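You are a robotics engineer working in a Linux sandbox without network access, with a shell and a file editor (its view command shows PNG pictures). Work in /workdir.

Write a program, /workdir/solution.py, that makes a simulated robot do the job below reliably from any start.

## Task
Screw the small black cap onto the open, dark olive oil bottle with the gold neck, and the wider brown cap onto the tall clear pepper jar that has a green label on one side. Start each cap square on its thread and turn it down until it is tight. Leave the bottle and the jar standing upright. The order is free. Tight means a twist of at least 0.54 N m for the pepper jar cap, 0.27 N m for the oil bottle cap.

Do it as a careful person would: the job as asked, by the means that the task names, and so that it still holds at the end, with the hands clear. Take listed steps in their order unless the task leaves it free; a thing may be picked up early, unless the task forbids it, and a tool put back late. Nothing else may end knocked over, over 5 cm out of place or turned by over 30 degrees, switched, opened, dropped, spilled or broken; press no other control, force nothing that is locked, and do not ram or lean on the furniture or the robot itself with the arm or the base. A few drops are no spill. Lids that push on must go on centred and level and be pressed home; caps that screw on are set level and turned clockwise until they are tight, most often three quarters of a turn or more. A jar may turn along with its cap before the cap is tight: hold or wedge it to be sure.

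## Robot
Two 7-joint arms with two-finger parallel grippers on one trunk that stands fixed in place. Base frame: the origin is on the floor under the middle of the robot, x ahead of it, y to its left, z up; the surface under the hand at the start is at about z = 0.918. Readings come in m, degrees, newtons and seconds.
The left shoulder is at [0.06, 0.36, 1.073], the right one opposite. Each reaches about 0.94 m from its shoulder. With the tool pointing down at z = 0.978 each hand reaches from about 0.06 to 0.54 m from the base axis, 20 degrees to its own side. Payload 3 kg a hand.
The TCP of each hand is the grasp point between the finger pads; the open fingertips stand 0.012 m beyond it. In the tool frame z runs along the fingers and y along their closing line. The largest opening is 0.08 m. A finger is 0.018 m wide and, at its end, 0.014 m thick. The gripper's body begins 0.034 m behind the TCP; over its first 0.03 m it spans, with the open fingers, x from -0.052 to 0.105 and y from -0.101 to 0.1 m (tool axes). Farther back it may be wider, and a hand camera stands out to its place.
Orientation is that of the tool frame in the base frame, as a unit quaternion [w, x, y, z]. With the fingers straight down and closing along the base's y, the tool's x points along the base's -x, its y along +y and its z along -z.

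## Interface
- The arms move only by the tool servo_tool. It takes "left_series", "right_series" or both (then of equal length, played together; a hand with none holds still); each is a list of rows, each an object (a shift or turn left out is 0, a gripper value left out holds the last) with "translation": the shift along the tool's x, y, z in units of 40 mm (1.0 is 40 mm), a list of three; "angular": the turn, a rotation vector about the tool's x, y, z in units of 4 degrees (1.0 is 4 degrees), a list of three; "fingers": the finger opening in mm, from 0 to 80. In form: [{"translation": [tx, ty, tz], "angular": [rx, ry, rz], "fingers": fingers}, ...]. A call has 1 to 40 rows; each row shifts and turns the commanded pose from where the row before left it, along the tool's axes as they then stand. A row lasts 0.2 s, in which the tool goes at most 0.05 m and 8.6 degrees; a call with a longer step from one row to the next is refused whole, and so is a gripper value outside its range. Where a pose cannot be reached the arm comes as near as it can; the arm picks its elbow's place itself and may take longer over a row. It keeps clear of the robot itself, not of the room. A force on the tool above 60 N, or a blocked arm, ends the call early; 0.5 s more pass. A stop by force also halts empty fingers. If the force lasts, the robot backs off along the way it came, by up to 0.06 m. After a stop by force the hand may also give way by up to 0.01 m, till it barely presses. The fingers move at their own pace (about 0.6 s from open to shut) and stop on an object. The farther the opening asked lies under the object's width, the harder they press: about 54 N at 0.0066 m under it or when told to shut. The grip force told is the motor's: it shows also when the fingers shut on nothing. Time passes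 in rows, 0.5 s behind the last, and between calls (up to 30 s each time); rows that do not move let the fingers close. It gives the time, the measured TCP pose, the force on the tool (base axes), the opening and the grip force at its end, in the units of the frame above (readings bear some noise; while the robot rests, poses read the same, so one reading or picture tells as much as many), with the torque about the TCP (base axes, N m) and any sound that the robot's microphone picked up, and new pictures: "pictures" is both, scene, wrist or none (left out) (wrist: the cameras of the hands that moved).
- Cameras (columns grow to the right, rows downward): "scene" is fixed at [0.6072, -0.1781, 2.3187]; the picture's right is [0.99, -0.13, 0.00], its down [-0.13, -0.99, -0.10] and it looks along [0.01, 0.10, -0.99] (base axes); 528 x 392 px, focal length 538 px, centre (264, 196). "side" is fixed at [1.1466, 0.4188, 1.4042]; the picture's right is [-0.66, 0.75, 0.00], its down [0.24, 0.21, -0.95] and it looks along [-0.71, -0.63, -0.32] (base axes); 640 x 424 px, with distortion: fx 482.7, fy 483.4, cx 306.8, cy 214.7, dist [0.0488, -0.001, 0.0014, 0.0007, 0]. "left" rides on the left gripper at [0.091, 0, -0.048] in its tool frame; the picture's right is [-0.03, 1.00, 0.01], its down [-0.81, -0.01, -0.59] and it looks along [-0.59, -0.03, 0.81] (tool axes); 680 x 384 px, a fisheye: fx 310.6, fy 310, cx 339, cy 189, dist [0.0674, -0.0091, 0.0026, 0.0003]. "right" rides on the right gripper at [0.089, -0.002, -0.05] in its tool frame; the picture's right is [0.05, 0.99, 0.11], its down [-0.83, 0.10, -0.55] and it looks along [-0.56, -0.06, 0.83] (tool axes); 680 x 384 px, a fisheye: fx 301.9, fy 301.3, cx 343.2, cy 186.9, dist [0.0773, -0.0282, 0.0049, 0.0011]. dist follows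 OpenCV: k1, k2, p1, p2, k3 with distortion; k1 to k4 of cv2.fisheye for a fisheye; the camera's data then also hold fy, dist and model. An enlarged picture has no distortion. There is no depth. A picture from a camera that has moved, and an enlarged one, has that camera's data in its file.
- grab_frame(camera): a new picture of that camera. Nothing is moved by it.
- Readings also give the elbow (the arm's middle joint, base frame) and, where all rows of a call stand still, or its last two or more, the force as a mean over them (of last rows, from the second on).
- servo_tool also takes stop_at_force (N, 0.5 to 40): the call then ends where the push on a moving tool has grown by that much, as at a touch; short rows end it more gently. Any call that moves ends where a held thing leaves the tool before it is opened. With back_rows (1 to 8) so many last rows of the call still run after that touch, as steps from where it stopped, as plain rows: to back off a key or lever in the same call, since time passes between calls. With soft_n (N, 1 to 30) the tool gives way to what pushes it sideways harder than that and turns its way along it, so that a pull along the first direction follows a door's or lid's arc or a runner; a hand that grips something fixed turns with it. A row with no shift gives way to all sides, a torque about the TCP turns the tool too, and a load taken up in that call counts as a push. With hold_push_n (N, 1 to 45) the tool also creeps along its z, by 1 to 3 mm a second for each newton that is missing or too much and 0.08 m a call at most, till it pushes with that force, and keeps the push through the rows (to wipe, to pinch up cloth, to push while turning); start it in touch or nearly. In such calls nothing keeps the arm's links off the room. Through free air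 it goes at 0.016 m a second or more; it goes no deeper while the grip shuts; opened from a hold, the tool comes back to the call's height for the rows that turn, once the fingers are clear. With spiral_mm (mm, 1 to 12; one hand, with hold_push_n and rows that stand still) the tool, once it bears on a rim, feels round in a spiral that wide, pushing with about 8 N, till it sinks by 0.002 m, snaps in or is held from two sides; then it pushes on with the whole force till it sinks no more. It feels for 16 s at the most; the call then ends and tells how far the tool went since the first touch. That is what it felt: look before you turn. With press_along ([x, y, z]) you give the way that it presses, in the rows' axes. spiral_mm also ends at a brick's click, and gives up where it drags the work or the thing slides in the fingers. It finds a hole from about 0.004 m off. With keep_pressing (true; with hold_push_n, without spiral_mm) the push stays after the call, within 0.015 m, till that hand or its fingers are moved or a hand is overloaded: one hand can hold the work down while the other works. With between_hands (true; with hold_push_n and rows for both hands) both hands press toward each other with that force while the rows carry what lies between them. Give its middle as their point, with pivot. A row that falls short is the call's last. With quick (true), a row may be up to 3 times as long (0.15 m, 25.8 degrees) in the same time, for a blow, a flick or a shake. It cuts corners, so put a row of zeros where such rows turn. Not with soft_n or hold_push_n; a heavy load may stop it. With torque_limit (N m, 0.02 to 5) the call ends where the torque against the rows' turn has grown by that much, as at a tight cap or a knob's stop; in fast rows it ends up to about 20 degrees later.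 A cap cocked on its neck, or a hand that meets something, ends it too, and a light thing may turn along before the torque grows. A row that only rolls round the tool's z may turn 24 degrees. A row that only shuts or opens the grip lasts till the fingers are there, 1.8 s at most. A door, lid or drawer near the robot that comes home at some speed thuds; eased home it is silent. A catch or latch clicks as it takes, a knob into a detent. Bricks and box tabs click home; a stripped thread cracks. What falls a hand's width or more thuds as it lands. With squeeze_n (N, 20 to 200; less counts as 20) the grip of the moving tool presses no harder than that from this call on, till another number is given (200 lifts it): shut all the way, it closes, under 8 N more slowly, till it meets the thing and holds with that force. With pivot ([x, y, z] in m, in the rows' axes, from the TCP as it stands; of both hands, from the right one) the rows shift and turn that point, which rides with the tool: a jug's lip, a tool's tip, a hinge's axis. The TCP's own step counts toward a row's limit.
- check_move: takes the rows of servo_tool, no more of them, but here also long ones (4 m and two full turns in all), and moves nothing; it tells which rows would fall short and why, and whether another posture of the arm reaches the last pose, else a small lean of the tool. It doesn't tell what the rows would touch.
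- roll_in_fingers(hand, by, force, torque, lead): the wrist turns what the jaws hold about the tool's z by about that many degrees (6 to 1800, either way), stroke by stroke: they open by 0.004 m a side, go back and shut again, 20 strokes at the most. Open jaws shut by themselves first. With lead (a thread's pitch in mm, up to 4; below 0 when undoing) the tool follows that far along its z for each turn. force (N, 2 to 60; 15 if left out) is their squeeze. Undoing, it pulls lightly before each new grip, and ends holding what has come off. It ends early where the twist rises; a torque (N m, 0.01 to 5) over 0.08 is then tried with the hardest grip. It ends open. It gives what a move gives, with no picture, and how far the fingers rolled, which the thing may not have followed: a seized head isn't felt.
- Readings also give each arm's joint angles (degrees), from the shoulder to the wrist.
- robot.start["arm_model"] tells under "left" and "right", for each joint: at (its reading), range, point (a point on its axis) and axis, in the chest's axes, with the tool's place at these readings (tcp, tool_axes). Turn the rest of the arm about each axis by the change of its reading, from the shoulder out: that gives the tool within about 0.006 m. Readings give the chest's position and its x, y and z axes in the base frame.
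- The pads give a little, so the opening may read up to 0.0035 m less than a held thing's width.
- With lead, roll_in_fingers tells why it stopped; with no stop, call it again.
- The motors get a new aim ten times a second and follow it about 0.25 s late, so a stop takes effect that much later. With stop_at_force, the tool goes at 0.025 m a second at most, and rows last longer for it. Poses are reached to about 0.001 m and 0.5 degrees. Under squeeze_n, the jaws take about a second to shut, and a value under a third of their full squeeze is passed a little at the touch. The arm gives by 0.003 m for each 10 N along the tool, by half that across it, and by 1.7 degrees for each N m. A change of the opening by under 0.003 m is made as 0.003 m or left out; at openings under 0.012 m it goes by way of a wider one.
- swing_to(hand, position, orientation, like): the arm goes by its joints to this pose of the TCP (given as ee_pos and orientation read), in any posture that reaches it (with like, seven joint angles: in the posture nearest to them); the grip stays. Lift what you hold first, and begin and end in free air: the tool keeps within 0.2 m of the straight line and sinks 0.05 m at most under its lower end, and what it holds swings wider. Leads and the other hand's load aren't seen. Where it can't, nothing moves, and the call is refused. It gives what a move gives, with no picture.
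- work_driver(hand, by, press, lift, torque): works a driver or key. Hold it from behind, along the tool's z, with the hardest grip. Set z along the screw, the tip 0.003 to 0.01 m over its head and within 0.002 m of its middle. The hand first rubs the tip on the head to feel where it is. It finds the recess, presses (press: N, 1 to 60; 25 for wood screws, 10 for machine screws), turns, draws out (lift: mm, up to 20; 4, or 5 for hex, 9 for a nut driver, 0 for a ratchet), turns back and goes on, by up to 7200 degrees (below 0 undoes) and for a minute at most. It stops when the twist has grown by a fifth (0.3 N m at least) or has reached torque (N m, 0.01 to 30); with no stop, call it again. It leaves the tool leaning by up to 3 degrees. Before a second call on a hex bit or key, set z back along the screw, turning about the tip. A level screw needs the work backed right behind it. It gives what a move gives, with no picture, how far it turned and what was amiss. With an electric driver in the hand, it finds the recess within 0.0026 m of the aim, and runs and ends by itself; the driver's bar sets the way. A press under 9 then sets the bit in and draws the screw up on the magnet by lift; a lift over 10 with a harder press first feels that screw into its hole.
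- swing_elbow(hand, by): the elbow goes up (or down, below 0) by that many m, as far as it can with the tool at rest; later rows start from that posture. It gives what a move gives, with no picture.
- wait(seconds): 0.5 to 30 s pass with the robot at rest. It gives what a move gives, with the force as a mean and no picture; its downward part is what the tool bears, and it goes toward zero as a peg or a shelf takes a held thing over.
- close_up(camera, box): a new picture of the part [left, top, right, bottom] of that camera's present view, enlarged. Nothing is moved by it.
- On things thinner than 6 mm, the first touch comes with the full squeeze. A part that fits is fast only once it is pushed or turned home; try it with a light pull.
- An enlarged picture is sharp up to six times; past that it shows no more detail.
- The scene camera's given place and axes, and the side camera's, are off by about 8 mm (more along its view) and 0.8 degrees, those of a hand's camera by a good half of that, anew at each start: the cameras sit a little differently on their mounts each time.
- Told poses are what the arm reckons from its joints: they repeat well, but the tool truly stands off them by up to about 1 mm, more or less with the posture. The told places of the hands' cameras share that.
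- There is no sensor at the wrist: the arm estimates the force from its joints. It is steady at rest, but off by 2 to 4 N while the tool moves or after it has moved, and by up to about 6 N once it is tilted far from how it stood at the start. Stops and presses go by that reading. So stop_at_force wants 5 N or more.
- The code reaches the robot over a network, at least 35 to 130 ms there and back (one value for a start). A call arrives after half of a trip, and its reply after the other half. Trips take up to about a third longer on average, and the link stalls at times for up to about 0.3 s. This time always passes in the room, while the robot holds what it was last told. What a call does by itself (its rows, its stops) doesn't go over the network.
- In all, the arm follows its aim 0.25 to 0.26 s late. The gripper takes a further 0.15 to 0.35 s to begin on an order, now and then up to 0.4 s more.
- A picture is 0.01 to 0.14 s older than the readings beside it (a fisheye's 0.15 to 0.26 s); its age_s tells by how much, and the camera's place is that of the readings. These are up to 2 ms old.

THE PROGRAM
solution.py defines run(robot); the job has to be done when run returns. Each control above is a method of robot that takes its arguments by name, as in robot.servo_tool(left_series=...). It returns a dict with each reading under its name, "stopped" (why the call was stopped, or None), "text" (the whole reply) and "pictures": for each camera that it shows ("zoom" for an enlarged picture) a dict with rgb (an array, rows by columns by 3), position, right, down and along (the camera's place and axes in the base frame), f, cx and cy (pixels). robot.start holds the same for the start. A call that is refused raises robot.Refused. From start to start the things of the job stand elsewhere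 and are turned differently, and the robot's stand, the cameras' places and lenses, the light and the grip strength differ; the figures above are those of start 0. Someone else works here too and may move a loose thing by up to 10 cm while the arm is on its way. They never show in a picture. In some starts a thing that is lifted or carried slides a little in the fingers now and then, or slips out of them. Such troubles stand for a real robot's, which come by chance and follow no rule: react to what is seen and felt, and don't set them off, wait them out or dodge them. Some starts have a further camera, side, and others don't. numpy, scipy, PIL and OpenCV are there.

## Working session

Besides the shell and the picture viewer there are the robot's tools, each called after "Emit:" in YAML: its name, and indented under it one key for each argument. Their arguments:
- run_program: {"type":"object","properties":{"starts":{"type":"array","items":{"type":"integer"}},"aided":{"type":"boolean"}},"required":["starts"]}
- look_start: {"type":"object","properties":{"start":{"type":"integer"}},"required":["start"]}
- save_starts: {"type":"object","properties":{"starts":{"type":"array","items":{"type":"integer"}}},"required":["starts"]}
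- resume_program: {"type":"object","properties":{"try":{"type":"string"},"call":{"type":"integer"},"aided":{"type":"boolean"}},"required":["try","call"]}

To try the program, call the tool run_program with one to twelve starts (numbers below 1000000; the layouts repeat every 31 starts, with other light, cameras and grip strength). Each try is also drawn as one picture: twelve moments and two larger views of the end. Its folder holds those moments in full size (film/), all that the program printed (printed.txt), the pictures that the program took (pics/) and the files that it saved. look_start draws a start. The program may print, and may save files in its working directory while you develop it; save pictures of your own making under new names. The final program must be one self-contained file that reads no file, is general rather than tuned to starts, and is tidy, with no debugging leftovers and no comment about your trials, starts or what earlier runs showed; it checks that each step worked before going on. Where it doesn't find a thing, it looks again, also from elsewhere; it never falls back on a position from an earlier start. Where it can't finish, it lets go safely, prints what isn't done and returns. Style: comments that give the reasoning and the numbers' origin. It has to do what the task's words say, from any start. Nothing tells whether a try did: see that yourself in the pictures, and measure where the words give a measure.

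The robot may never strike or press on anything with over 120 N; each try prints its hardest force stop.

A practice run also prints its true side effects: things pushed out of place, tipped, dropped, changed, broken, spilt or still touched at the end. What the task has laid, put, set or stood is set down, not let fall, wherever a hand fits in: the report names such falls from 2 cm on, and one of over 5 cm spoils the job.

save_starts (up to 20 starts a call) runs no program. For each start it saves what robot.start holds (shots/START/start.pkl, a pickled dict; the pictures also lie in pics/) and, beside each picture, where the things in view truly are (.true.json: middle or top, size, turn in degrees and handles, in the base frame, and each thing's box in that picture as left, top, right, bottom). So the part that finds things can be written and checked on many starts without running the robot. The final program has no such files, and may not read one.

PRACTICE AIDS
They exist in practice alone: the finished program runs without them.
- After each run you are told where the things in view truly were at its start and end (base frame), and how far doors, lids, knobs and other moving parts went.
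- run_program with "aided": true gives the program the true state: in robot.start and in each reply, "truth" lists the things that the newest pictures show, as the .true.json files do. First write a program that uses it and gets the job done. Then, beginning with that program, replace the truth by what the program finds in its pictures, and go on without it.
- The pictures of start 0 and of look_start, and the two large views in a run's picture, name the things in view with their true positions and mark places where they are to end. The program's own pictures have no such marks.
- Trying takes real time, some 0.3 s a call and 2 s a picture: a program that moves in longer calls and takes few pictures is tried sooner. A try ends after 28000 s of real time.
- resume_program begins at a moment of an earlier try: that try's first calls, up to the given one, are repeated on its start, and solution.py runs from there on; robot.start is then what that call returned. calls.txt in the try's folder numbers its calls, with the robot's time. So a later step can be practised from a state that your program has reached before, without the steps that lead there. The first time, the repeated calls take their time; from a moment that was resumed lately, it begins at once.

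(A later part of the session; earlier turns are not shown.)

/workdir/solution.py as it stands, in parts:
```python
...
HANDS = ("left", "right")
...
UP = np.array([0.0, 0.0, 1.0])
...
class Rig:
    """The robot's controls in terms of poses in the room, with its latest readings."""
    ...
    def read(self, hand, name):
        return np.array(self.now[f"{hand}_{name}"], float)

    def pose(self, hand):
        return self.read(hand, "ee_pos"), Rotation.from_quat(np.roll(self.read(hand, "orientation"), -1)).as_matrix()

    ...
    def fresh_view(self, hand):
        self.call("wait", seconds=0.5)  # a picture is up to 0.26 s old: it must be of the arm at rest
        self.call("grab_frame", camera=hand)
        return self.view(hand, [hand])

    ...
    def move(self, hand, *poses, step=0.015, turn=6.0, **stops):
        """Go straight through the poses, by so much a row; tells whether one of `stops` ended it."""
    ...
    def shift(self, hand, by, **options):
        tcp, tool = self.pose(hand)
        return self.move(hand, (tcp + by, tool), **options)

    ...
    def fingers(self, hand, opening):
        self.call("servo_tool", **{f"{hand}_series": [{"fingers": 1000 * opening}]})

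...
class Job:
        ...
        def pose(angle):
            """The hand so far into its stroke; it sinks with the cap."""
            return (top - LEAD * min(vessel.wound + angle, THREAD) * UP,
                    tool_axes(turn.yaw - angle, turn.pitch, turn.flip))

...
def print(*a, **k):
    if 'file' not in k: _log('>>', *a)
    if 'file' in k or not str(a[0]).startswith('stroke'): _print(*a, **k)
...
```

View /workdir/out/a.png

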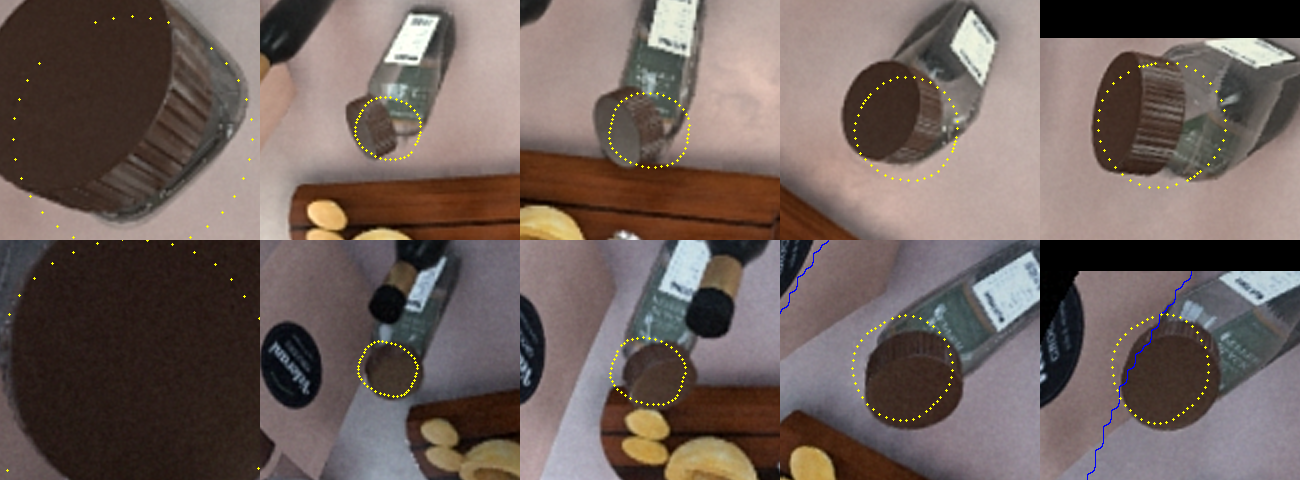

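```bash
cd /workdir && grep -n -E "^ *16[3-7][ :.]" runs/034_start57/calls.txt | cut -c1-100; grep -h -A1 LEAN runs/034_start42/log.txt runs/034_start61/log.txt | grep -o "yaw [-0-9.]*" | tr '\n' ' '; cat > dev/p_play.py <<'E'


import pickle
def _pack(v, pic): return dict(picture={k: x for k, x in pic.items() if k != 'rgb'}, hand=v.hand, pose=v.hand_pose, png=cv2.imencode('.png', np.dstack([v.rgb, np.uint8(v.free * 255 + .5)]))[1])
def run(robot):
    rig = Rig(robot); hand = [h for h in HANDS if rig.read(h, 'gripper_force') > 10][0]; S = []
    def tr(tag):
        v = rig.fresh_view(hand); T = {t['name']: t for t in rig.now['truth']}; c, j = T.get('pepper jar cap'), T.get('pepper jar')
        S.append((_pack(v, rig.now['pictures'][hand]), T)); pickle.dump(S, open('seen.pkl', 'wb'))
        d = np.array(c['centre']) - j['centre']
        print(tag, 'off', (d * 1000).round(), 'tilt', c['tilt'], j['tilt'], 'jar', j['centre'], 'z %.4f' % rig.pose(hand)[0][2], 'Fz', rig.read(hand, 'ft_force')[2]); return d, c, j
    d, c, j = tr('start'); tcp, tool = rig.pose(hand)
    rim = tcp - d * (1, 1, 0) - (c['foot_top_z'][0] - j['foot_top_z'][1]) * UP; x = np.cross(tool[:, 1], UP)
    for off, depth in OFFS:
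        p = rim + off * .001 * x
        for air in (.012, .006, .003): rig.move(hand, (p + air * UP, tool), step=.004)
        rig.move(hand, (p - depth * .001 * UP, tool), step=.0025, stop_at_force=6.5); _, c, j2 = tr('%d' % off)
        rim = rim + (np.array(j2['centre']) - j['centre']) * (1, 1, 0); j = j2
        rig.move(hand, (p + .02 * UP, tool), step=.004); _, c, j2 = tr('  up')
        if j2['centre'][2] > j['centre'][2] + .004: break
E
(cat src/*.py dev/p_play.py; echo "OFFS=[(-2,5),(2,5),(-3,5),(3,5),(-4,5),(4,5),(-6,5),(6,5),(-6,22)]") > solution.py
```

```text
163:163 271.1 s grab_frame
164:164 272.6 s servo_tool
165:165 273.7 s wait
166:166 273.7 s grab_frame
167:167 276.1 s servo_tool
yaw 44.9 yaw 29.8 yaw -15.2 yaw 119.7 
```

Emit:
resume_program:
  try: "034_start57"
  call: 166
  aided: true

```text
start 57: the program ran to its end; ended at 354 s after 83 calls; force stops 0; side effects: pepper jar/cap is still touched; picture: runs/035_start57/film.png
truly, at the start (base frame, m): olive oil bottle middle [0.446, -0.066, 1.03], turned 23.0 degrees; pepper jar middle [0.54, 0.039, 1.007], turned 75.0 degrees; vinegar bottle cap middle [0.49, -0.248, 1.169], turned -167.0 degrees; paper bag middle [0.502, -0.244, 1.041]; vinegar bottle middle [0.49, -0.247, 1.043], turned -167.0 degrees; paper towel roll middle [0.407, -0.456, 1.084], turned -82.0 degrees; salt jar clasp middle [0.742, 0.365, 0.995], turned to 0.0 degrees (shut 0.0, open 100.0); oil bottle cap middle [0.68, 0.13, 0.918], turned -73.0 degrees
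truly, at the end (base frame, m): olive oil bottle middle [0.445, -0.066, 1.03], turned 22.0 degrees; pepper jar middle [0.54, 0.039, 1.007], turned 75.0 degrees; pepper jar cap middle [0.536, 0.036, 1.138], turned -74.0 degrees; oil bottle cap middle [0.445, -0.066, 1.146], turned -83.0 degrees; vinegar bottle cap middle [0.49, -0.248, 1.169], turned -167.0 degrees; paper bag middle [0.502, -0.244, 1.041]; vinegar bottle middle [0.49, -0.247, 1.043], turned -167.0 degrees; paper towel roll middle [0.407, -0.456, 1.084], turned -82.0 degrees; squash end middle [0.794, -0.204, 0.959], turned -177.0 degrees; squash half middle [0.875, -0.129, 0.982], turned -129.0 degrees; salt jar clasp middle [0.742, 0.365, 0.995], turned to 0.0 degrees (shut 0.0, open 100.0)
truly, parts that move: salt jar clasp turns from 0 (shut) to 100 (open) degrees: 0 at the start, 0 to 0 on the way, 0 at the end; salt jar lid turns from 0 (shut) to 125 (open) degrees: -0 at the start, -0 to -0 on the way, -0 at the end
start off [ -1.   0. 139.] tilt 0 0 jar [0.54, 0.039, 1.007] z 1.1513 Fz 1.4
-2 off [ -2.   0. 106.] tilt 1 0 jar [0.54, 0.039, 1.007] z 1.1182 Fz -0.2
  up off [ -1.  -1. 131.] tilt 0 0 jar [0.54, 0.039, 1.007] z 1.1432 Fz -1.8
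2 off [  3.   1. 111.] tilt 0 0 jar [0.54, 0.039, 1.007] z 1.1228 Fz 0.0
  up off [  2.   2. 131.] tilt 0 0 jar [0.54, 0.039, 1.007] z 1.1434 Fz 1.4
-3 off [ -2.  -2. 106.] tilt 0 0 jar [0.54, 0.039, 1.007] z 1.1178 Fz 1.3
  up off [ -2.  -1. 131.] tilt 0 0 jar [0.54, 0.039, 1.007] z 1.1431 Fz -0.6
3 off [  3.   1. 111.] tilt 0 0 jar [0.54, 0.039, 1.007] z 1.1231 Fz 1.9
  up off [  3.   2. 131.] tilt 0 0 jar [0.54, 0.039, 1.007] z 1.1431 Fz 0.7
-4 off [ -2.  -2. 111.] tilt 0 0 jar [0.54, 0.039, 1.007] z 1.1229 Fz 0.1
  up off [ -2.  -2. 131.] tilt 0 0 jar [0.54, 0.039, 1.007] z 1.1433 Fz -1.1
4 off [  4.   2. 111.] tilt 1 0 jar [0.54, 0.039, 1.007] z 1.1230 Fz 0.2
  up off [  4.   2. 131.] tilt 0 0 jar [0.54, 0.039, 1.007] z 1.1432 Fz -0.7
-6 off [ -4.  -3. 111.] tilt 0 0 jar [0.54, 0.039, 1.007] z 1.1232 Fz 0.6
  up off [ -5.  -2. 131.] tilt 0 0 jar [0.54, 0.039, 1.007] z 1.1428 Fz -0.4
6 off [  7.   3. 111.] tilt 0 0 jar [0.54, 0.039, 1.007] z 1.1231 Fz 0.2
  up off [  5.   3. 130.] tilt 1 0 jar [0.54, 0.039, 1.007] z 1.1428 Fz -0.8
-6 off [ -4.  -3. 111.] tilt 0 0 jar [0.54, 0.039, 1.007] z 1.1228 Fz 1.5
  up off [ -4.  -3. 131.] tilt 1 0 jar [0.54, 0.039, 1.007] z 1.1430 Fz -0.4
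```

```bash
cd /workdir && cat > dev/p_rel.py <<'E'


def run(robot):
    rig = Rig(robot); hand = [h for h in HANDS if rig.read(h, 'gripper_force') > 10][0]
    def tr(tag):
        v = rig.fresh_view(hand); T = {t['name']: t for t in rig.now['truth']}; c, j = T.get('pepper jar cap'), T.get('pepper jar')
        d = np.array(c['centre']) - j['centre']
        print(tag, 'off', (d * 1000).round(), 'tilt', c['tilt'], j['tilt'], 'yaw', c['yaw'], 'z %.4f' % rig.pose(hand)[0][2], rig.read(hand, 'ft_force'), rig.read(hand, 'torque'))
    tr('start'); rig.fingers(hand, .066); tr('loose'); rig.fingers(hand, .08); tr('open'); rig.shift(hand, .012 * UP); tr('up'); rig.shift(hand, .016 * UP); tr('up')
    rig.shift(hand, -.052 * rig.pose(hand)[1][:, 2]); tr('back')
E
cat src/*.py dev/p_rel.py > solution.py
```

```text
(no output)
```

Emit:
resume_program:
  try: "034_start57"
  call: 170
  aided: true

```text
start 57: the program ran to its end; ended at 294 s after 17 calls; force stops 0; side effects: none; picture: runs/036_start57/film.png
truly, at the start (base frame, m): olive oil bottle middle [0.446, -0.066, 1.03], turned 23.0 degrees; pepper jar middle [0.54, 0.039, 1.007], turned 75.0 degrees; vinegar bottle cap middle [0.49, -0.248, 1.169], turned -167.0 degrees; paper bag middle [0.502, -0.244, 1.041]; vinegar bottle middle [0.49, -0.247, 1.043], turned -167.0 degrees; paper towel roll middle [0.407, -0.456, 1.084], turned -82.0 degrees; salt jar clasp middle [0.742, 0.365, 0.995], turned to 0.0 degrees (shut 0.0, open 100.0); oil bottle cap middle [0.68, 0.13, 0.918], turned -73.0 degrees
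truly, at the end (base frame, m): olive oil bottle middle [0.445, -0.066, 1.03], turned 22.0 degrees; pepper jar middle [0.539, 0.039, 1.007], turned 75.0 degrees; pepper jar cap middle [0.539, 0.039, 1.1], turned -69.0 degrees; oil bottle cap middle [0.445, -0.066, 1.146], turned -83.0 degrees; vinegar bottle cap middle [0.49, -0.248, 1.169], turned -167.0 degrees; paper bag middle [0.502, -0.244, 1.041]; vinegar bottle middle [0.49, -0.247, 1.043], turned -167.0 degrees; paper towel roll middle [0.407, -0.456, 1.084], turned -82.0 degrees; salt jar clasp middle [0.742, 0.365, 0.995], turned to 0.0 degrees (shut 0.0, open 100.0); squash end middle [0.794, -0.204, 0.959], turned -177.0 degrees; squash half middle [0.875, -0.129, 0.982], turned -129.0 degrees
truly, parts that move: salt jar clasp turns from 0 (shut) to 100 (open) degrees: 0 at the start, 0 to 0 on the way, 0 at the end; salt jar lid turns from 0 (shut) to 125 (open) degrees: -0 at the start, -0 to -0 on the way, -0 at the end
start off [-1.  0. 96.] tilt 6 0 yaw -74.0 z 1.1075 [1.6 1.6 2.6] [-0.06 -0.21  0.1 ]
loose off [ 0.  0. 93.] tilt 0 0 yaw -69.0 z 1.1078 [1.2 2.  0.9] [-0.01 -0.18  0.15]
open off [ 0.  0. 93.] tilt 0 0 yaw -69.0 z 1.1078 [1.2 1.9 1. ] [-0.03 -0.18  0.15]
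up off [ 0.  0. 93.] tilt 0 0 yaw -69.0 z 1.1200 [1.3 2.4 0.7] [-0.08  0.02  0.2 ]
up off [ 0.  0. 93.] tilt 0 0 yaw -69.0 z 1.1359 [ 1.5  0.9 -0.5] [0.04 0.06 0.12]
back off [ 0.  0. 93.] tilt 0 0 yaw -69.0 z 1.1823 [ 1.1  0.4 -0.5] [-0.01  0.01  0.  ]
```

```bash
cd /workdir && sed -i "s/hand = \[h for h.*$/hand = 'left'/; s/rig.fingers(hand, .066); tr('loose'); rig.fingers(hand, .08); //" dev/p_rel.py && cat src/*.py dev/p_rel.py > solution.py
```

```text
(no output)
```

Emit:
resume_program:
  try: "034_start57"
  call: 171
  aided: true

```text
start 57: the program ran to its end; ended at 292 s after 13 calls; force stops 0; side effects: none; picture: runs/037_start57/film.png
truly, at the start (base frame, m): olive oil bottle middle [0.446, -0.066, 1.03], turned 23.0 degrees; pepper jar middle [0.54, 0.039, 1.007], turned 75.0 degrees; vinegar bottle cap middle [0.49, -0.248, 1.169], turned -167.0 degrees; paper bag middle [0.502, -0.244, 1.041]; vinegar bottle middle [0.49, -0.247, 1.043], turned -167.0 degrees; paper towel roll middle [0.407, -0.456, 1.084], turned -82.0 degrees; salt jar clasp middle [0.742, 0.365, 0.995], turned to 0.0 degrees (shut 0.0, open 100.0); oil bottle cap middle [0.68, 0.13, 0.918], turned -73.0 degrees
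truly, at the end (base frame, m): olive oil bottle middle [0.445, -0.066, 1.03], turned 22.0 degrees; pepper jar middle [0.54, 0.039, 1.007], turned 75.0 degrees; pepper jar cap middle [0.535, 0.023, 1.102], turned -72.0 degrees; oil bottle cap middle [0.445, -0.066, 1.146], turned -83.0 degrees; vinegar bottle cap middle [0.49, -0.248, 1.169], turned -167.0 degrees; paper bag middle [0.502, -0.244, 1.041]; vinegar bottle middle [0.49, -0.247, 1.043], turned -167.0 degrees; paper towel roll middle [0.407, -0.456, 1.084], turned -82.0 degrees; salt jar clasp middle [0.742, 0.365, 0.995], turned to 0.0 degrees (shut 0.0, open 100.0); squash end middle [0.794, -0.204, 0.959], turned -177.0 degrees; squash half middle [0.875, -0.129, 0.982], turned -129.0 degrees
truly, parts that move: salt jar clasp turns from 0 (shut) to 100 (open) degrees: 0 at the start, 0 to 0 on the way, 0 at the end; salt jar lid turns from 0 (shut) to 125 (open) degrees: -0 at the start, -0 to -0 on the way, -0 at the end
start off [ -3. -10.  97.] tilt 36 0 yaw -72.0 z 1.1075 [ 1.1  1.8 -0.1] [-0.15 -0.1   0.21]
open off [ -3. -10.  97.] tilt 36 0 yaw -72.0 z 1.1075 [ 1.1  1.7 -0.2] [-0.13 -0.1   0.22]
up off [ -4. -12.  97.] tilt 38 0 yaw -72.0 z 1.1196 [ 0.6 -0.7 -0.3] [-0.02  0.02  0.07]
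up off [ -5. -16.  95.] tilt 43 0 yaw -72.0 z 1.1362 [1.8 1.  0.6] [0.04 0.04 0.08]
back off [ -5. -16.  95.] tilt 43 0 yaw -72.0 z 1.1822 [ 0.4  0.  -0.2] [ 0.06  0.07 -0.05]
```

```bash
cd /workdir && python - <<'E'
s=open('dev/p_rel.py').read(); s=s[:s.index("    tr('start')")]+"    rig.fingers(hand, .066); rig.fingers(hand, .08); tr('open')\n"
open('dev/p_rel.py','w').write(s)
E
cat src/*.py dev/p_rel.py > solution.py
```

```text
(no output)
```

Emit:
resume_program:
  try: "034_start57"
  call: 170
  aided: true

```text
start 57: the program ran to its end; ended at 285 s after 4 calls; force stops 0; side effects: the hand isn't clear of pepper jar/cap; picture: runs/038_start57/film.png
truly, at the start (base frame, m): olive oil bottle middle [0.446, -0.066, 1.03], turned 23.0 degrees; pepper jar middle [0.54, 0.039, 1.007], turned 75.0 degrees; vinegar bottle cap middle [0.49, -0.248, 1.169], turned -167.0 degrees; paper bag middle [0.502, -0.244, 1.041]; vinegar bottle middle [0.49, -0.247, 1.043], turned -167.0 degrees; paper towel roll middle [0.407, -0.456, 1.084], turned -82.0 degrees; salt jar clasp middle [0.742, 0.365, 0.995], turned to 0.0 degrees (shut 0.0, open 100.0); oil bottle cap middle [0.68, 0.13, 0.918], turned -73.0 degrees
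truly, at the end (base frame, m): olive oil bottle middle [0.445, -0.066, 1.03], turned 22.0 degrees; pepper jar middle [0.539, 0.039, 1.007], turned 75.0 degrees; pepper jar cap middle [0.539, 0.039, 1.1], turned -74.0 degrees; oil bottle cap middle [0.445, -0.066, 1.146], turned -83.0 degrees; paper bag middle [0.502, -0.244, 1.041]; vinegar bottle cap middle [0.49, -0.248, 1.169], turned -167.0 degrees; vinegar bottle middle [0.49, -0.247, 1.043], turned -167.0 degrees; paper towel roll middle [0.407, -0.456, 1.084], turned -82.0 degrees; squash end middle [0.794, -0.204, 0.959], turned -177.0 degrees; squash half middle [0.875, -0.129, 0.982], turned -129.0 degrees; salt jar clasp middle [0.742, 0.365, 0.995], turned to 0.0 degrees (shut 0.0, open 100.0); squash end middle [0.854, -0.233, 0.96], turned -139.0 degrees; salt jar lid middle [0.77, 0.399, 0.989], turned to -0.0 degrees (shut 0.0, open 125.0)
truly, parts that move: salt jar clasp turns from 0 (shut) to 100 (open) degrees: 0 at the start, 0 to 0 on the way, 0 at the end; salt jar lid turns from 0 (shut) to 125 (open) degrees: -0 at the start, -0 to -0 on the way, -0 at the end
open off [ 0.  0. 93.] tilt 0 0 yaw -74.0 z 1.1079 [0.6 2.8 1.6] [-0.18 -0.21  0.17]
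```

Emit:
resume_program:
  try: "034_start44"
  call: 164
  aided: true

```text
start 44: the program ran to its end; ended at 343 s after 4 calls; force stops 0; side effects: the hand isn't clear of pepper jar/cap; picture: runs/039_start44/film.png
truly, at the start (base frame, m): olive oil bottle middle [0.493, -0.042, 1.027], turned -114.0 degrees; pepper jar middle [0.62, -0.121, 1.004], turned 61.0 degrees; vinegar bottle cap middle [0.594, -0.313, 1.166], turned -160.0 degrees; paper bag middle [0.605, -0.307, 1.038]; vinegar bottle middle [0.594, -0.312, 1.039], turned -160.0 degrees; paper towel roll middle [0.562, -0.518, 1.077], turned -163.0 degrees; salt jar clasp middle [0.782, 0.337, 0.991], turned to 0.0 degrees (shut 0.0, open 100.0)
truly, at the end (base frame, m): olive oil bottle middle [0.501, -0.033, 1.027], turned -116.0 degrees; pepper jar middle [0.621, -0.121, 1.004], turned 60.0 degrees; pepper jar cap middle [0.621, -0.121, 1.096], turned 162.0 degrees; oil bottle cap middle [0.501, -0.033, 1.142], turned -74.0 degrees; paper bag middle [0.605, -0.307, 1.038]; vinegar bottle cap middle [0.594, -0.313, 1.166], turned -160.0 degrees; vinegar bottle middle [0.594, -0.312, 1.039], turned -160.0 degrees; squash end middle [0.891, -0.232, 0.956], turned -170.0 degrees; squash half middle [0.962, -0.148, 0.979], turned -122.0 degrees; squash end middle [0.954, -0.253, 0.956], turned -132.0 degrees; paper towel roll middle [0.562, -0.518, 1.077], turned -163.0 degrees; paper towel stand middle [0.563, -0.517, 1.073], turned -133.0 degrees; carving board middle [1.031, -0.053, 0.925], turned -85.0 degrees
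truly, parts that move: salt jar clasp turns from 0 (shut) to 100 (open) degrees: 0 at the start, 0 to 0 on the way, 0 at the end; salt jar lid turns from 0 (shut) to 125 (open) degrees: -0 at the start, -0 to -0 on the way, -0 at the end
open off [ 0.  0. 92.] tilt 0 0 yaw 162.0 z 1.1028 [ 1.3 -2.9 -0.7] [ 0.35 -0.07  0.19]
```

```bash
cd /workdir && ls && wc -l src/*.py && cat src/70_job.py
```

```text
__pycache__
build.sh
dev
log.txt
out
pics
runs
shots
solution.py
src
start0
   82 src/10_head.py
  125 src/20_arm.py
   73 src/30_camera.py
  336 src/35_things.py
   73 src/37_calibrate.py
  146 src/40_room.py
  329 src/50_plan.py
   99 src/60_rig.py
  445 src/70_job.py
 1708 total
# ---------------------------------------------------------------------------------------------
# The job
# ---------------------------------------------------------------------------------------------

# The left hand's survey (x, y, z, yaw, pitch): all above the hands' starting height, and with
# enough turning to show how the camera sits.  The right hand takes the mirror images in an order
# that keeps the hands 0.4 m apart.
STATIONS = np.array([(0.44, 0.42, 1.42, 20, 90), (0.30, 0.45, 1.45, 35, 92), (0.30, 0.50, 1.42, -25, 78),
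                     (0.30, 0.27, 1.50, -15, 88), (0.30, 0.08, 1.42, 0, 75), (0.43, 0.04, 1.40, 35, 85),
                     (0.56, 0.17, 1.37, 10, 85), (0.44, 0.25, 1.47, -35, 86), (0.62, 0.32, 1.37, -55, 80),
                     (0.47, 0.46, 1.40, -30, 95), (0.55, 0.50, 1.46, -20, 60), (0.52, 0.20, 1.48, 15, 60)])
RIGHT_ORDER = [6, 5, 4, 3, 2, 1, 0, 9, 8, 7, 11, 10]
ELSEWHERE = np.array([-0.03, 0.08, 0.01, 20, -4])  # a share of this is added to the stations of a later survey
# The share of an outline that has to lie on edges: a true fit has about 0.75, a chance one about
# 0.35.  In a survey chance has more places and views to choose from.
SEEN, SEEN_IN_SURVEY = 0.5, 0.55
TWIST_NOISE = 0.06  # N m; the scatter of the twist that is read on a cap that runs freely
HOP = 0.008  # a cap that has landed on the rim is lifted by this much
PATIENCE = 10  # failures after which a vessel is given up


class Job:
    def __init__(self, robot):
        self.rig = Rig(robot)
        self.vessels = [Bottle(), Jar()]
        self.caps = [vessel.cap for vessel in self.vessels]
        self.planner = None
        self.current = None  # the vessel that is being worked on
        self.away = []  # vessels that have to go back, the last first
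        self.engaged = {}  # grasp and opening of each hand that is nearer to a thing than its stand-off

    # ----- Seeing

    def tour(self, stations):
        """Both hands' pictures from all stations."""
        rig, views = self.rig, []
        tours = {"left": stations, "right": stations[RIGHT_ORDER] * (1, -1, 1, -1, 1)}
        for hand in HANDS:
            rig.shift(hand, np.array([-0.05, 0, 1.4 - rig.pose(hand)[0][2]]), step=0.03)
            if not self.held(hand):
                rig.fingers(hand, 0.08)
        for number in range(len(stations)):
            legs = {hand: (rig.pose(hand), (tour[number, :3], tool_axes(*tour[number, 3:])))
                    for hand, tour in tours.items()}
            count = max(12, *(rig.row_count(*leg, 0.04, 7) for leg in legs.values()))
            series = {f"{hand}_series": rig.rows(*leg, count) + [{}] for hand, leg in legs.items()}
            if rig.call("servo_tool", pictures="wrist", **series):
                raise Trouble(f"the survey was stopped: {rig.now['stopped']}")
            views += [rig.view(hand, HANDS) for hand in HANDS]
        return views

    def survey(self, stations):
        """Find the things, and map the rest."""
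        views = self.tour(stations)
        self.rig.mounts.update({hand: mount for hand, mount in calibrate(views).items() if not self.held(hand)})
        points = edge_points(views)
        found = {}

        def find(thing):  # the clear jar is faint: it needs the counter's height from the others
            heights = [pos[2] for pos, _, share in found.values() if share > SEEN_IN_SURVEY] or [COUNTER]
            return thing.locate(views, seeds_for(thing, points, np.median(heights)), 0.01)

        for vessel in self.vessels:
            cap = vessel.cap
            found[vessel] = find(vessel)
            if not vessel.tight and cap.grasp is None:
                loose = find(cap)
                on_top = cap.fit(views, found[vessel][0] + vessel.cap_offset(), 0, 0.003)
                vessel.capped = on_top[2] > max(loose[2], SEEN_IN_SURVEY)
                if not vessel.capped:
                    found[cap] = loose
        for thing, (_, _, share) in list(found.items()):
            if share < SEEN_IN_SURVEY:
                print(f"The {thing.name} is not to be seen standing on the counter.")
                thing.pos = None
                del found[thing]
        if not found:
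            raise Trouble("none of the things is to be seen")
        # The low caps count twice, since their feet come out right whatever their size.
        counter = np.median([found[thing][0][2] for thing in self.vessels + 2 * self.caps if thing in found])
        for thing, (pos, yaw, _) in found.items():
            pos = np.r_[pos[:2], counter]
            if thing in self.vessels and thing.home is None:
                thing.gauge(views, pos, yaw)
            self.note(thing, *thing.fit(views, pos, yaw, 1e-5)[:2])
        things = [thing for thing in self.vessels + self.caps if thing.pos is not None]
        self.planner = Planner(Room(views, points, counter, things))

    def note(self, thing, pos, yaw):
        """A vessel belongs where it was first seen, or where someone else has put it since."""
        if thing.pos is None or norm(pos - thing.pos) > 0.02:
            thing.doubts = 0
            if thing not in self.away:
                thing.home = pos, yaw
        thing.put(pos, yaw)

    def look(self, hand, thing, view=None):
        """Measure the thing afresh.  Trouble if it has been moved, since the plan then is stale; but
        once a survey has found it unmoved after that, a poorer picture will do."""
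        pos, yaw, share = thing.fit([view or self.rig.fresh_view(hand)], thing.pos, thing.yaw, 0.001)
        if share < SEEN - 0.1 * thing.doubts or norm(pos - thing.pos) > 0.012:
            thing.doubts += 1
            raise Trouble(f"the {thing.name} is not where it should be")
        self.note(thing, pos, yaw)

    def look_past(self, hand, vessel):
        """Measure how the cap hangs in the hand, for it may have slid, and the vessel beyond it;
        tells whether that has stayed.  One picture for both, so that the camera's errors cancel."""
        rig, cap = self.rig, vessel.cap
        view, (tcp, tool) = rig.fresh_view(hand), rig.pose(hand)
        self.check_load(cap)
        pos = cap.risen(view, tcp + tool @ cap.hangs, -np.arange(0.004, cap.height, 0.004))
        cap.hangs = (pos - tcp) @ tool
        view.hide(*cap.sphere(pos))
        try:
            self.look(hand, vessel, view)
        except Trouble:  # a search 10 cm round saves a survey with the cap in the hand
            pos, yaw, share = vessel.locate([view], vessel.pos + 0.035 * GRID, 1e-5)
            if share < SEEN + 0.1:
                raise
            self.note(vessel, pos, yaw)
            return False
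        return True

    # ----- Coming and going

    def held(self, hand):
        return [cap for cap in self.caps if cap.grasp is not None and cap.grasp.hand == hand]

    def check_load(self, cap):
        if not self.rig.holds(cap.grasp.hand, cap.grasp.width):
            raise Trouble(f"the {cap.name} slipped out of the fingers")

    def go(self, hand, q):
        rig = self.rig
        start, gap = rig.read(hand, "joint angles"), rig.read(hand, "finger_gap")
        if abs(start - q).max() > 4 or norm(tool_pose(hand, q)[0] - rig.pose(hand)[0]) > 0.008:
            rig.swing(hand, self.planner.route(hand, start, q, gap, rig.body(OTHER[hand]), self.held(hand)))

    def take(self, thing, grasp, opening):
        """Look from the stand-off and again from just outside the thing, then close on it."""
        rig, hand = self.rig, str(grasp.hand)
        if OTHER[hand] not in self.engaged:
            self.go(OTHER[hand], REST)
        rig.fingers(hand, opening)
        self.go(hand, grasp.entry)
        self.look(hand, thing)
        self.engaged[hand] = grasp, opening
        outside = grasp.rise * UP if grasp.rise else 0.6 * grasp.away
        rig.move(hand, (thing.pos + grasp.offset + outside, grasp.tool))
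        self.look(hand, thing)
        tcp = thing.pos + grasp.offset
        if rig.move(hand, (tcp + outside, grasp.tool), (tcp, grasp.tool), step=0.005, stop_at_force=10):
            if norm(rig.pose(hand)[0] - tcp) > 0.004:
                raise Trouble(f"the fingers met something on their way to the {thing.name}")
        rig.fingers(hand, 0)
        if not rig.holds(hand, grasp.width):
            raise Trouble(f"the fingers did not close on the {thing.name}")
        return hand

    def leave(self, hand):
        """Go back to the stand-off the way the hand came; it opens first, unless it carries a cap."""
        grasp, opening = self.engaged.pop(hand)
        if not self.held(hand):
            self.rig.fingers(hand, opening)
        tcp, tool = self.rig.pose(hand)
        above = tcp + grasp.rise * UP
        self.rig.move(hand, (above, tool), (above - (STAND_OFF - grasp.rise) * tool[:, 2], tool), step=0.012)

    def set_down(self, hand, height):
        """Lower what the hand holds until it bears; it may have slid in the fingers."""
        return self.rig.shift(hand, -(height + 0.004) * UP, step=0.002, stop_at_force=6)

    # ----- The steps

    def carry(self, vessel, grasp, way, lift):
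        rig = self.rig
        hand = self.take(vessel, grasp, 0.08)
        way = way + np.linspace(1, 0, len(way))[:, None] * (vessel.pos - way[0])
        poses = carried(grasp, way, lift)
        if vessel not in self.away:
            self.away.append(vessel)
        try:
            rig.move(hand, poses[0], step=0.006)
            rig.move(hand, *poses[1:], step=0.012, turn=4)
        except Trouble:
            if rig.holds(hand, grasp.width):  # back to where it stood
                reached = np.argmin([norm(tcp - rig.pose(hand)[0]) for tcp, _ in poses])
                rig.move(hand, *poses[:max(reached, 1)][::-1], step=0.012, turn=4)
            raise
        finally:  # also after a slip, since no picture tells how far the round bottle has turned
            tcp, tool = rig.pose(hand)
            turn = wrap(bearing(tool[:, 1]) - bearing(grasp.tool[:, 1]))
            foot = tcp - turned(grasp.offset, UP, turn)
            vessel.put(np.r_[foot[:2], vessel.pos[2]], vessel.yaw + turn)
            if rig.holds(hand, grasp.width):
                self.set_down(hand, foot[2] - vessel.pos[2])
        self.leave(hand)
        self.look(hand, vessel)

    def pick_up(self, vessel):
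        cap, (pick, _) = vessel.cap, self.planner.capping(vessel)[1]
        hand = self.take(cap, pick, cap.opening)
        tcp, tool = self.rig.pose(hand)
        cap.grasp, cap.hangs = pick, (cap.pos - tcp) @ tool * (1, 0, 1)  # the fingers centre it
        if abs(cap.pos[2] - vessel.pos[2]) < 0.004:  # seen from so near, it gives the counter's height best
            vessel.pos = np.r_[vessel.pos[:2], cap.pos[2]]
        self.leave(hand)

    def lay_down(self, cap):
        grasp, hand = self.planner.laying(cap), str(cap.grasp.hand)
        self.go(hand, grasp.entry)
        self.engaged[hand] = grasp, cap.opening
        self.rig.move(hand, (cap.pos + CAP_RISE * UP - grasp.tool @ cap.hangs, grasp.tool))
        self.set_down(hand, CAP_RISE)
        cap.grasp = None
        self.leave(hand)

    def seat(self, vessel):
        """Bring the held cap, level, over the vessel and leave it sitting on the thread."""
        cap, hand = vessel.cap, str(vessel.cap.grasp.hand)
        with vessel.imagined(vessel.pos, vessel.yaw, capped=True):
            cost, seat = self.planner.placing([cap, vessel])
        if cost == np.inf:
            self.lay_down(cap)
            return

        def on_rim():
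            return vessel.pos + vessel.height * UP - seat.tool @ cap.hangs

        self.go(hand, seat.entry)
        if not self.look_past(hand, vessel):
            return
        self.engaged[hand] = seat, cap.opening
        for _ in range(4):
            self.rig.move(hand, (on_rim() + (SLIDE + 0.005) * UP, seat.tool))
            if not self.look_past(hand, vessel):
                self.leave(hand)
                return
            if self.lower_level(hand, vessel, on_rim(), seat.tool) or self.hook_on(hand, vessel, on_rim(), seat.tool):
                cap.grasp, vessel.capped, vessel.wound = None, True, 0.0
                vessel.put(vessel.pos, vessel.yaw)
                self.leave(hand)
                self.look(hand, cap)
                return
        self.leave(hand)
        self.lay_down(cap)
        raise Trouble(f"the {cap.name} did not go over the neck")

    def lower_level(self, hand, vessel, tcp, tool):
        """Lower the cap straight through tcp, where it is level with the rim.  Short legs take up
        the joints' backlash and correct for it."""
        return self.lower(hand, vessel, tcp, [(tcp + air * UP, tool) for air in (0.008, 0.005, 0.002)])

    def hook_on(self, hand, vessel, tcp, tool):
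        """The black cap has under 1 mm of play, so it may land on the rim.  Then one edge is dipped
        past the lip, 3 mm outside it, and drawn against the neck, which centres the two from 2 mm
        off.  The cap is level again 6 mm down, long before the thread."""
        rig, cap = self.rig, vessel.cap
        tcp = np.r_[tcp[:2], rig.pose(hand)[0][2] - HOP]  # the rim's height, as it was just felt
        lever, ways = -tool @ cap.hangs, []
        for axis in (tool[:, 1], -tool[:, 1]):  # dips along the camera's view, where the aim is worst
            poses = [(tcp - lever + turned(lever, axis, lean) + out * np.cross(axis, UP)
                      + (0.92 * cap.radius * np.sin(np.radians(lean)) - dip) * UP, turned(tool.T, axis, lean).T)
                     for out, dip, lean in ((0.003, -0.005, 12), (0.003, 0.0018, 12), (-0.001, 0.003, 12),
                                            (-0.001, 0.004, 6), (0, 0.006, 0))]
            _, costs = self.planner.trace(hand, rig.read(hand, "joint angles")[None], poses, 2 * cap.radius,
                                          [cap, vessel])
            ways.append((costs.max(), poses))
        cost, poses = cheapest(ways)
        return cost < np.inf and self.lower(hand, vessel, tcp, poses)

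    def lower(self, hand, vessel, tcp, poses):
        """Take the cap through the poses and on down until it bears.  Tells whether that is on the
        thread; if not, it is lifted off again."""
        rig, cap, depth = self.rig, vessel.cap, vessel.height - vessel.cap_offset()[2]
        for pose in poses + [(tcp - (depth + 0.004) * UP, poses[-1][1])]:
            if rig.move(hand, pose, step=0.0025, turn=2, stop_at_force=6.5):
                break
        self.check_load(cap)
        if rig.pose(hand)[0][2] < tcp[2] - 0.7 * depth:
            return True
        # A cap that has slid on the way down may be on the thread all the same, and then the
        # vessel comes up with it.
        rig.shift(hand, HOP * UP)
        view, (tcp, tool) = rig.fresh_view(hand), rig.pose(hand)
        view.hide(*cap.sphere(tcp + tool @ cap.hangs - depth * UP))
        caught = (vessel.risen(view, vessel.pos, [HOP - 0.001]) - vessel.pos)[2] > HOP / 2
        if caught:
            self.set_down(hand, HOP)
        return caught

    def tighten(self, vessel):
        """Hold the vessel, run its cap down in strokes, and pull it tight with a fresh grip."""
        rig, cap = self.rig, vessel.cap
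        hold, turn = self.planner.tightening(vessel)[1]
        holder = self.take(vessel, hold, 0.08)
        hand = self.take(cap, turn, cap.opening)
        top, snug = rig.pose(hand)[0] + LEAD * vessel.wound * UP, False

        def pose(angle):
            """The hand so far into its stroke; it sinks with the cap."""
            return (top - LEAD * min(vessel.wound + angle, THREAD) * UP,
                    tool_axes(turn.yaw - angle, turn.pitch, turn.flip))

        for _ in range(6 + int(2 * THREAD / turn.stroke)):
            stopped = False
            if snug:
                self.pull_tight(hand, vessel)
            else:  # slowly where the thread may end, since a stop takes 0.25 s
                brisk = np.clip(THREAD - 50 - vessel.wound, 0, turn.stroke)
                if brisk > 0:
                    stopped = rig.move(hand, pose(brisk), torque_limit=0.4)
                if brisk < turn.stroke and not stopped:
                    stopped = rig.move(hand, pose(turn.stroke), turn=1.5, torque_limit=vessel.twist + 0.1)
            vessel.wound += wrap(turn.yaw + 90 * turn.flip - bearing(rig.pose(hand)[1][:, 1]))
            twist = rig.twist(hand, cap.pos)
            rig.fingers(hand, cap.opening)
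            twist -= rig.twist(hand, cap.pos)  # this drop is free of the readings' offsets
            if snug and twist > vessel.twist + 3 * TWIST_NOISE:
                break
            snug = stopped or twist > vessel.twist
            rig.move(hand, pose(0), turn=8)
            rig.fingers(hand, 0)
        else:
            raise Trouble(f"the {cap.name} does not get tight")
        if vessel.wound < THREAD / 2:  # it is cocked: turned back off the thread, it drops level
            while vessel.wound > -20:
                vessel.wound -= turn.stroke
                for angle, opening in ((turn.stroke, 0), (0, cap.opening)):
                    rig.move(hand, pose(angle))
                    rig.fingers(hand, opening)
            vessel.wound = 0.0
            raise Trouble(f"the {cap.name} was not square on its thread")
        self.leave(hand)
        self.leave(holder)
        vessel.tight = True
        print(f"The {cap.name} is tight on the {vessel.name}: {twist:.2f} N m after {vessel.wound:.0f} degrees.")
        self.look(hand, vessel)

    def pull_tight(self, hand, vessel):
        """Turn on in plain rows, since a stop slackens both arms.  As the arms give 1.7 degrees for
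        each N m, a row of 0.7 degrees adds about 0.2 N m."""
        rig, axis = self.rig, vessel.cap.pos
        idle = rig.twist(hand, axis)
        for _ in range(24):
            tcp, tool = rig.pose(hand)
            rig.move(hand, (tcp, turned(tool.T, UP, -0.7).T))
            if rig.twist(hand, axis) - idle > vessel.twist + 5 * TWIST_NOISE:
                return

    # ----- Their order

    def choose(self, todo):
        """Cost, carry (or None) and vessel of the easiest way to get on."""
        costs = {vessel: self.planner.work(vessel) for vessel in todo}
        begun = [vessel for vessel in todo if (vessel.capped or vessel in self.away) and costs[vessel] < np.inf]
        vessel = min(begun or todo, key=costs.get)
        if begun or costs[vessel] < 7:
            return costs[vessel], None, vessel
        return cheapest((*self.planner.fetching(vessel), vessel) for vessel in todo)

    def make_room(self, vessel, other):
        """Carry the other vessel to where it does not keep the hands from this one."""
        cost, carry = self.planner.parking(other, vessel)
        if cost < np.inf:
            with other.imagined(carry[1][-1], other.yaw + carry[0].turn, other.capped):
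                cost = (self.planner.returning if vessel.tight else self.planner.fetching)(vessel)[0]
        if cost == np.inf:
            raise Trouble(f"the hands find no way to deal with the {vessel.name}")
        self.carry(other, *carry)

    def step(self):
        """Do the next thing; tells whether there was any."""
        standing = [vessel for vessel in self.vessels if vessel.pos is not None]
        self.away = [vessel for vessel in self.away if vessel not in standing or not vessel.at_home()]
        todo = [vessel for vessel in standing
                if not vessel.tight and vessel.cap.pos is not None and vessel.failures < PATIENCE]
        waiting = [vessel for vessel in self.away if vessel in standing and vessel not in todo]
        for self.current in self.vessels:
            if self.current.cap.grasp is not None:
                if self.current in todo:
                    self.seat(self.current)
                else:
                    self.lay_down(self.current.cap)
                return True
        if not todo and not waiting:
            return False
        cost, carry, vessel = self.choose(todo) if todo else (np.inf, None, waiting[0])
        for done in reversed(waiting):  # it goes home as soon as it is no more of a hindrance there
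            with done.imagined(*done.home, done.capped):
                harmless = not todo or self.choose(todo)[0] < cost + 1
            way_home = self.planner.returning(done) if harmless else (np.inf, None)
            if way_home[0] < np.inf:
                (cost, carry), vessel = way_home, done
                break
        self.current = vessel
        if cost == np.inf:
            self.make_room(vessel, standing[standing.index(vessel) - 1])
        elif carry:
            self.carry(vessel, *carry)
        elif vessel.capped:
            self.tighten(vessel)
        else:
            self.pick_up(vessel)
        return True

    def withdraw(self):
        """Get both hands clear, as far as that goes."""
        for cap in self.caps:
            if cap.grasp is not None and not self.rig.holds(cap.grasp.hand, cap.grasp.width):
                cap.grasp = None
        for hand in reversed(list(self.engaged)):
            with suppress(Trouble):
                self.leave(hand)
        for hand in sorted(HANDS, key=lambda hand: -self.rig.pose(hand)[0][2]) if self.planner else ():
            with suppress(Trouble):
                self.go(hand, REST)

    def left_to_do(self):
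        return ([f"the {vessel.cap.name} is not tight on the {vessel.name}" for vessel in self.vessels
                 if not vessel.tight] + [f"the {vessel.name} is not back in its place" for vessel in self.away])


def run(robot):
    job = Job(robot)
    for elsewhere in np.resize((0, 0.3, 1), 2 * PATIENCE):
        try:
            job.current = None
            job.survey(STATIONS + elsewhere * ELSEWHERE)
            for _ in range(20):  # twice what the job takes
                if not job.step():
                    break
        except Trouble as trouble:
            print(f"Looking again, since {trouble}.")
            if job.current:
                job.current.failures += 1
        job.withdraw()
        if not job.left_to_do():
            return
    for cap in job.held("left") + job.held("right"):
        with suppress(Trouble):
            job.lay_down(cap)
    job.withdraw()
    print("Not done:", "; ".join(job.left_to_do()))
```

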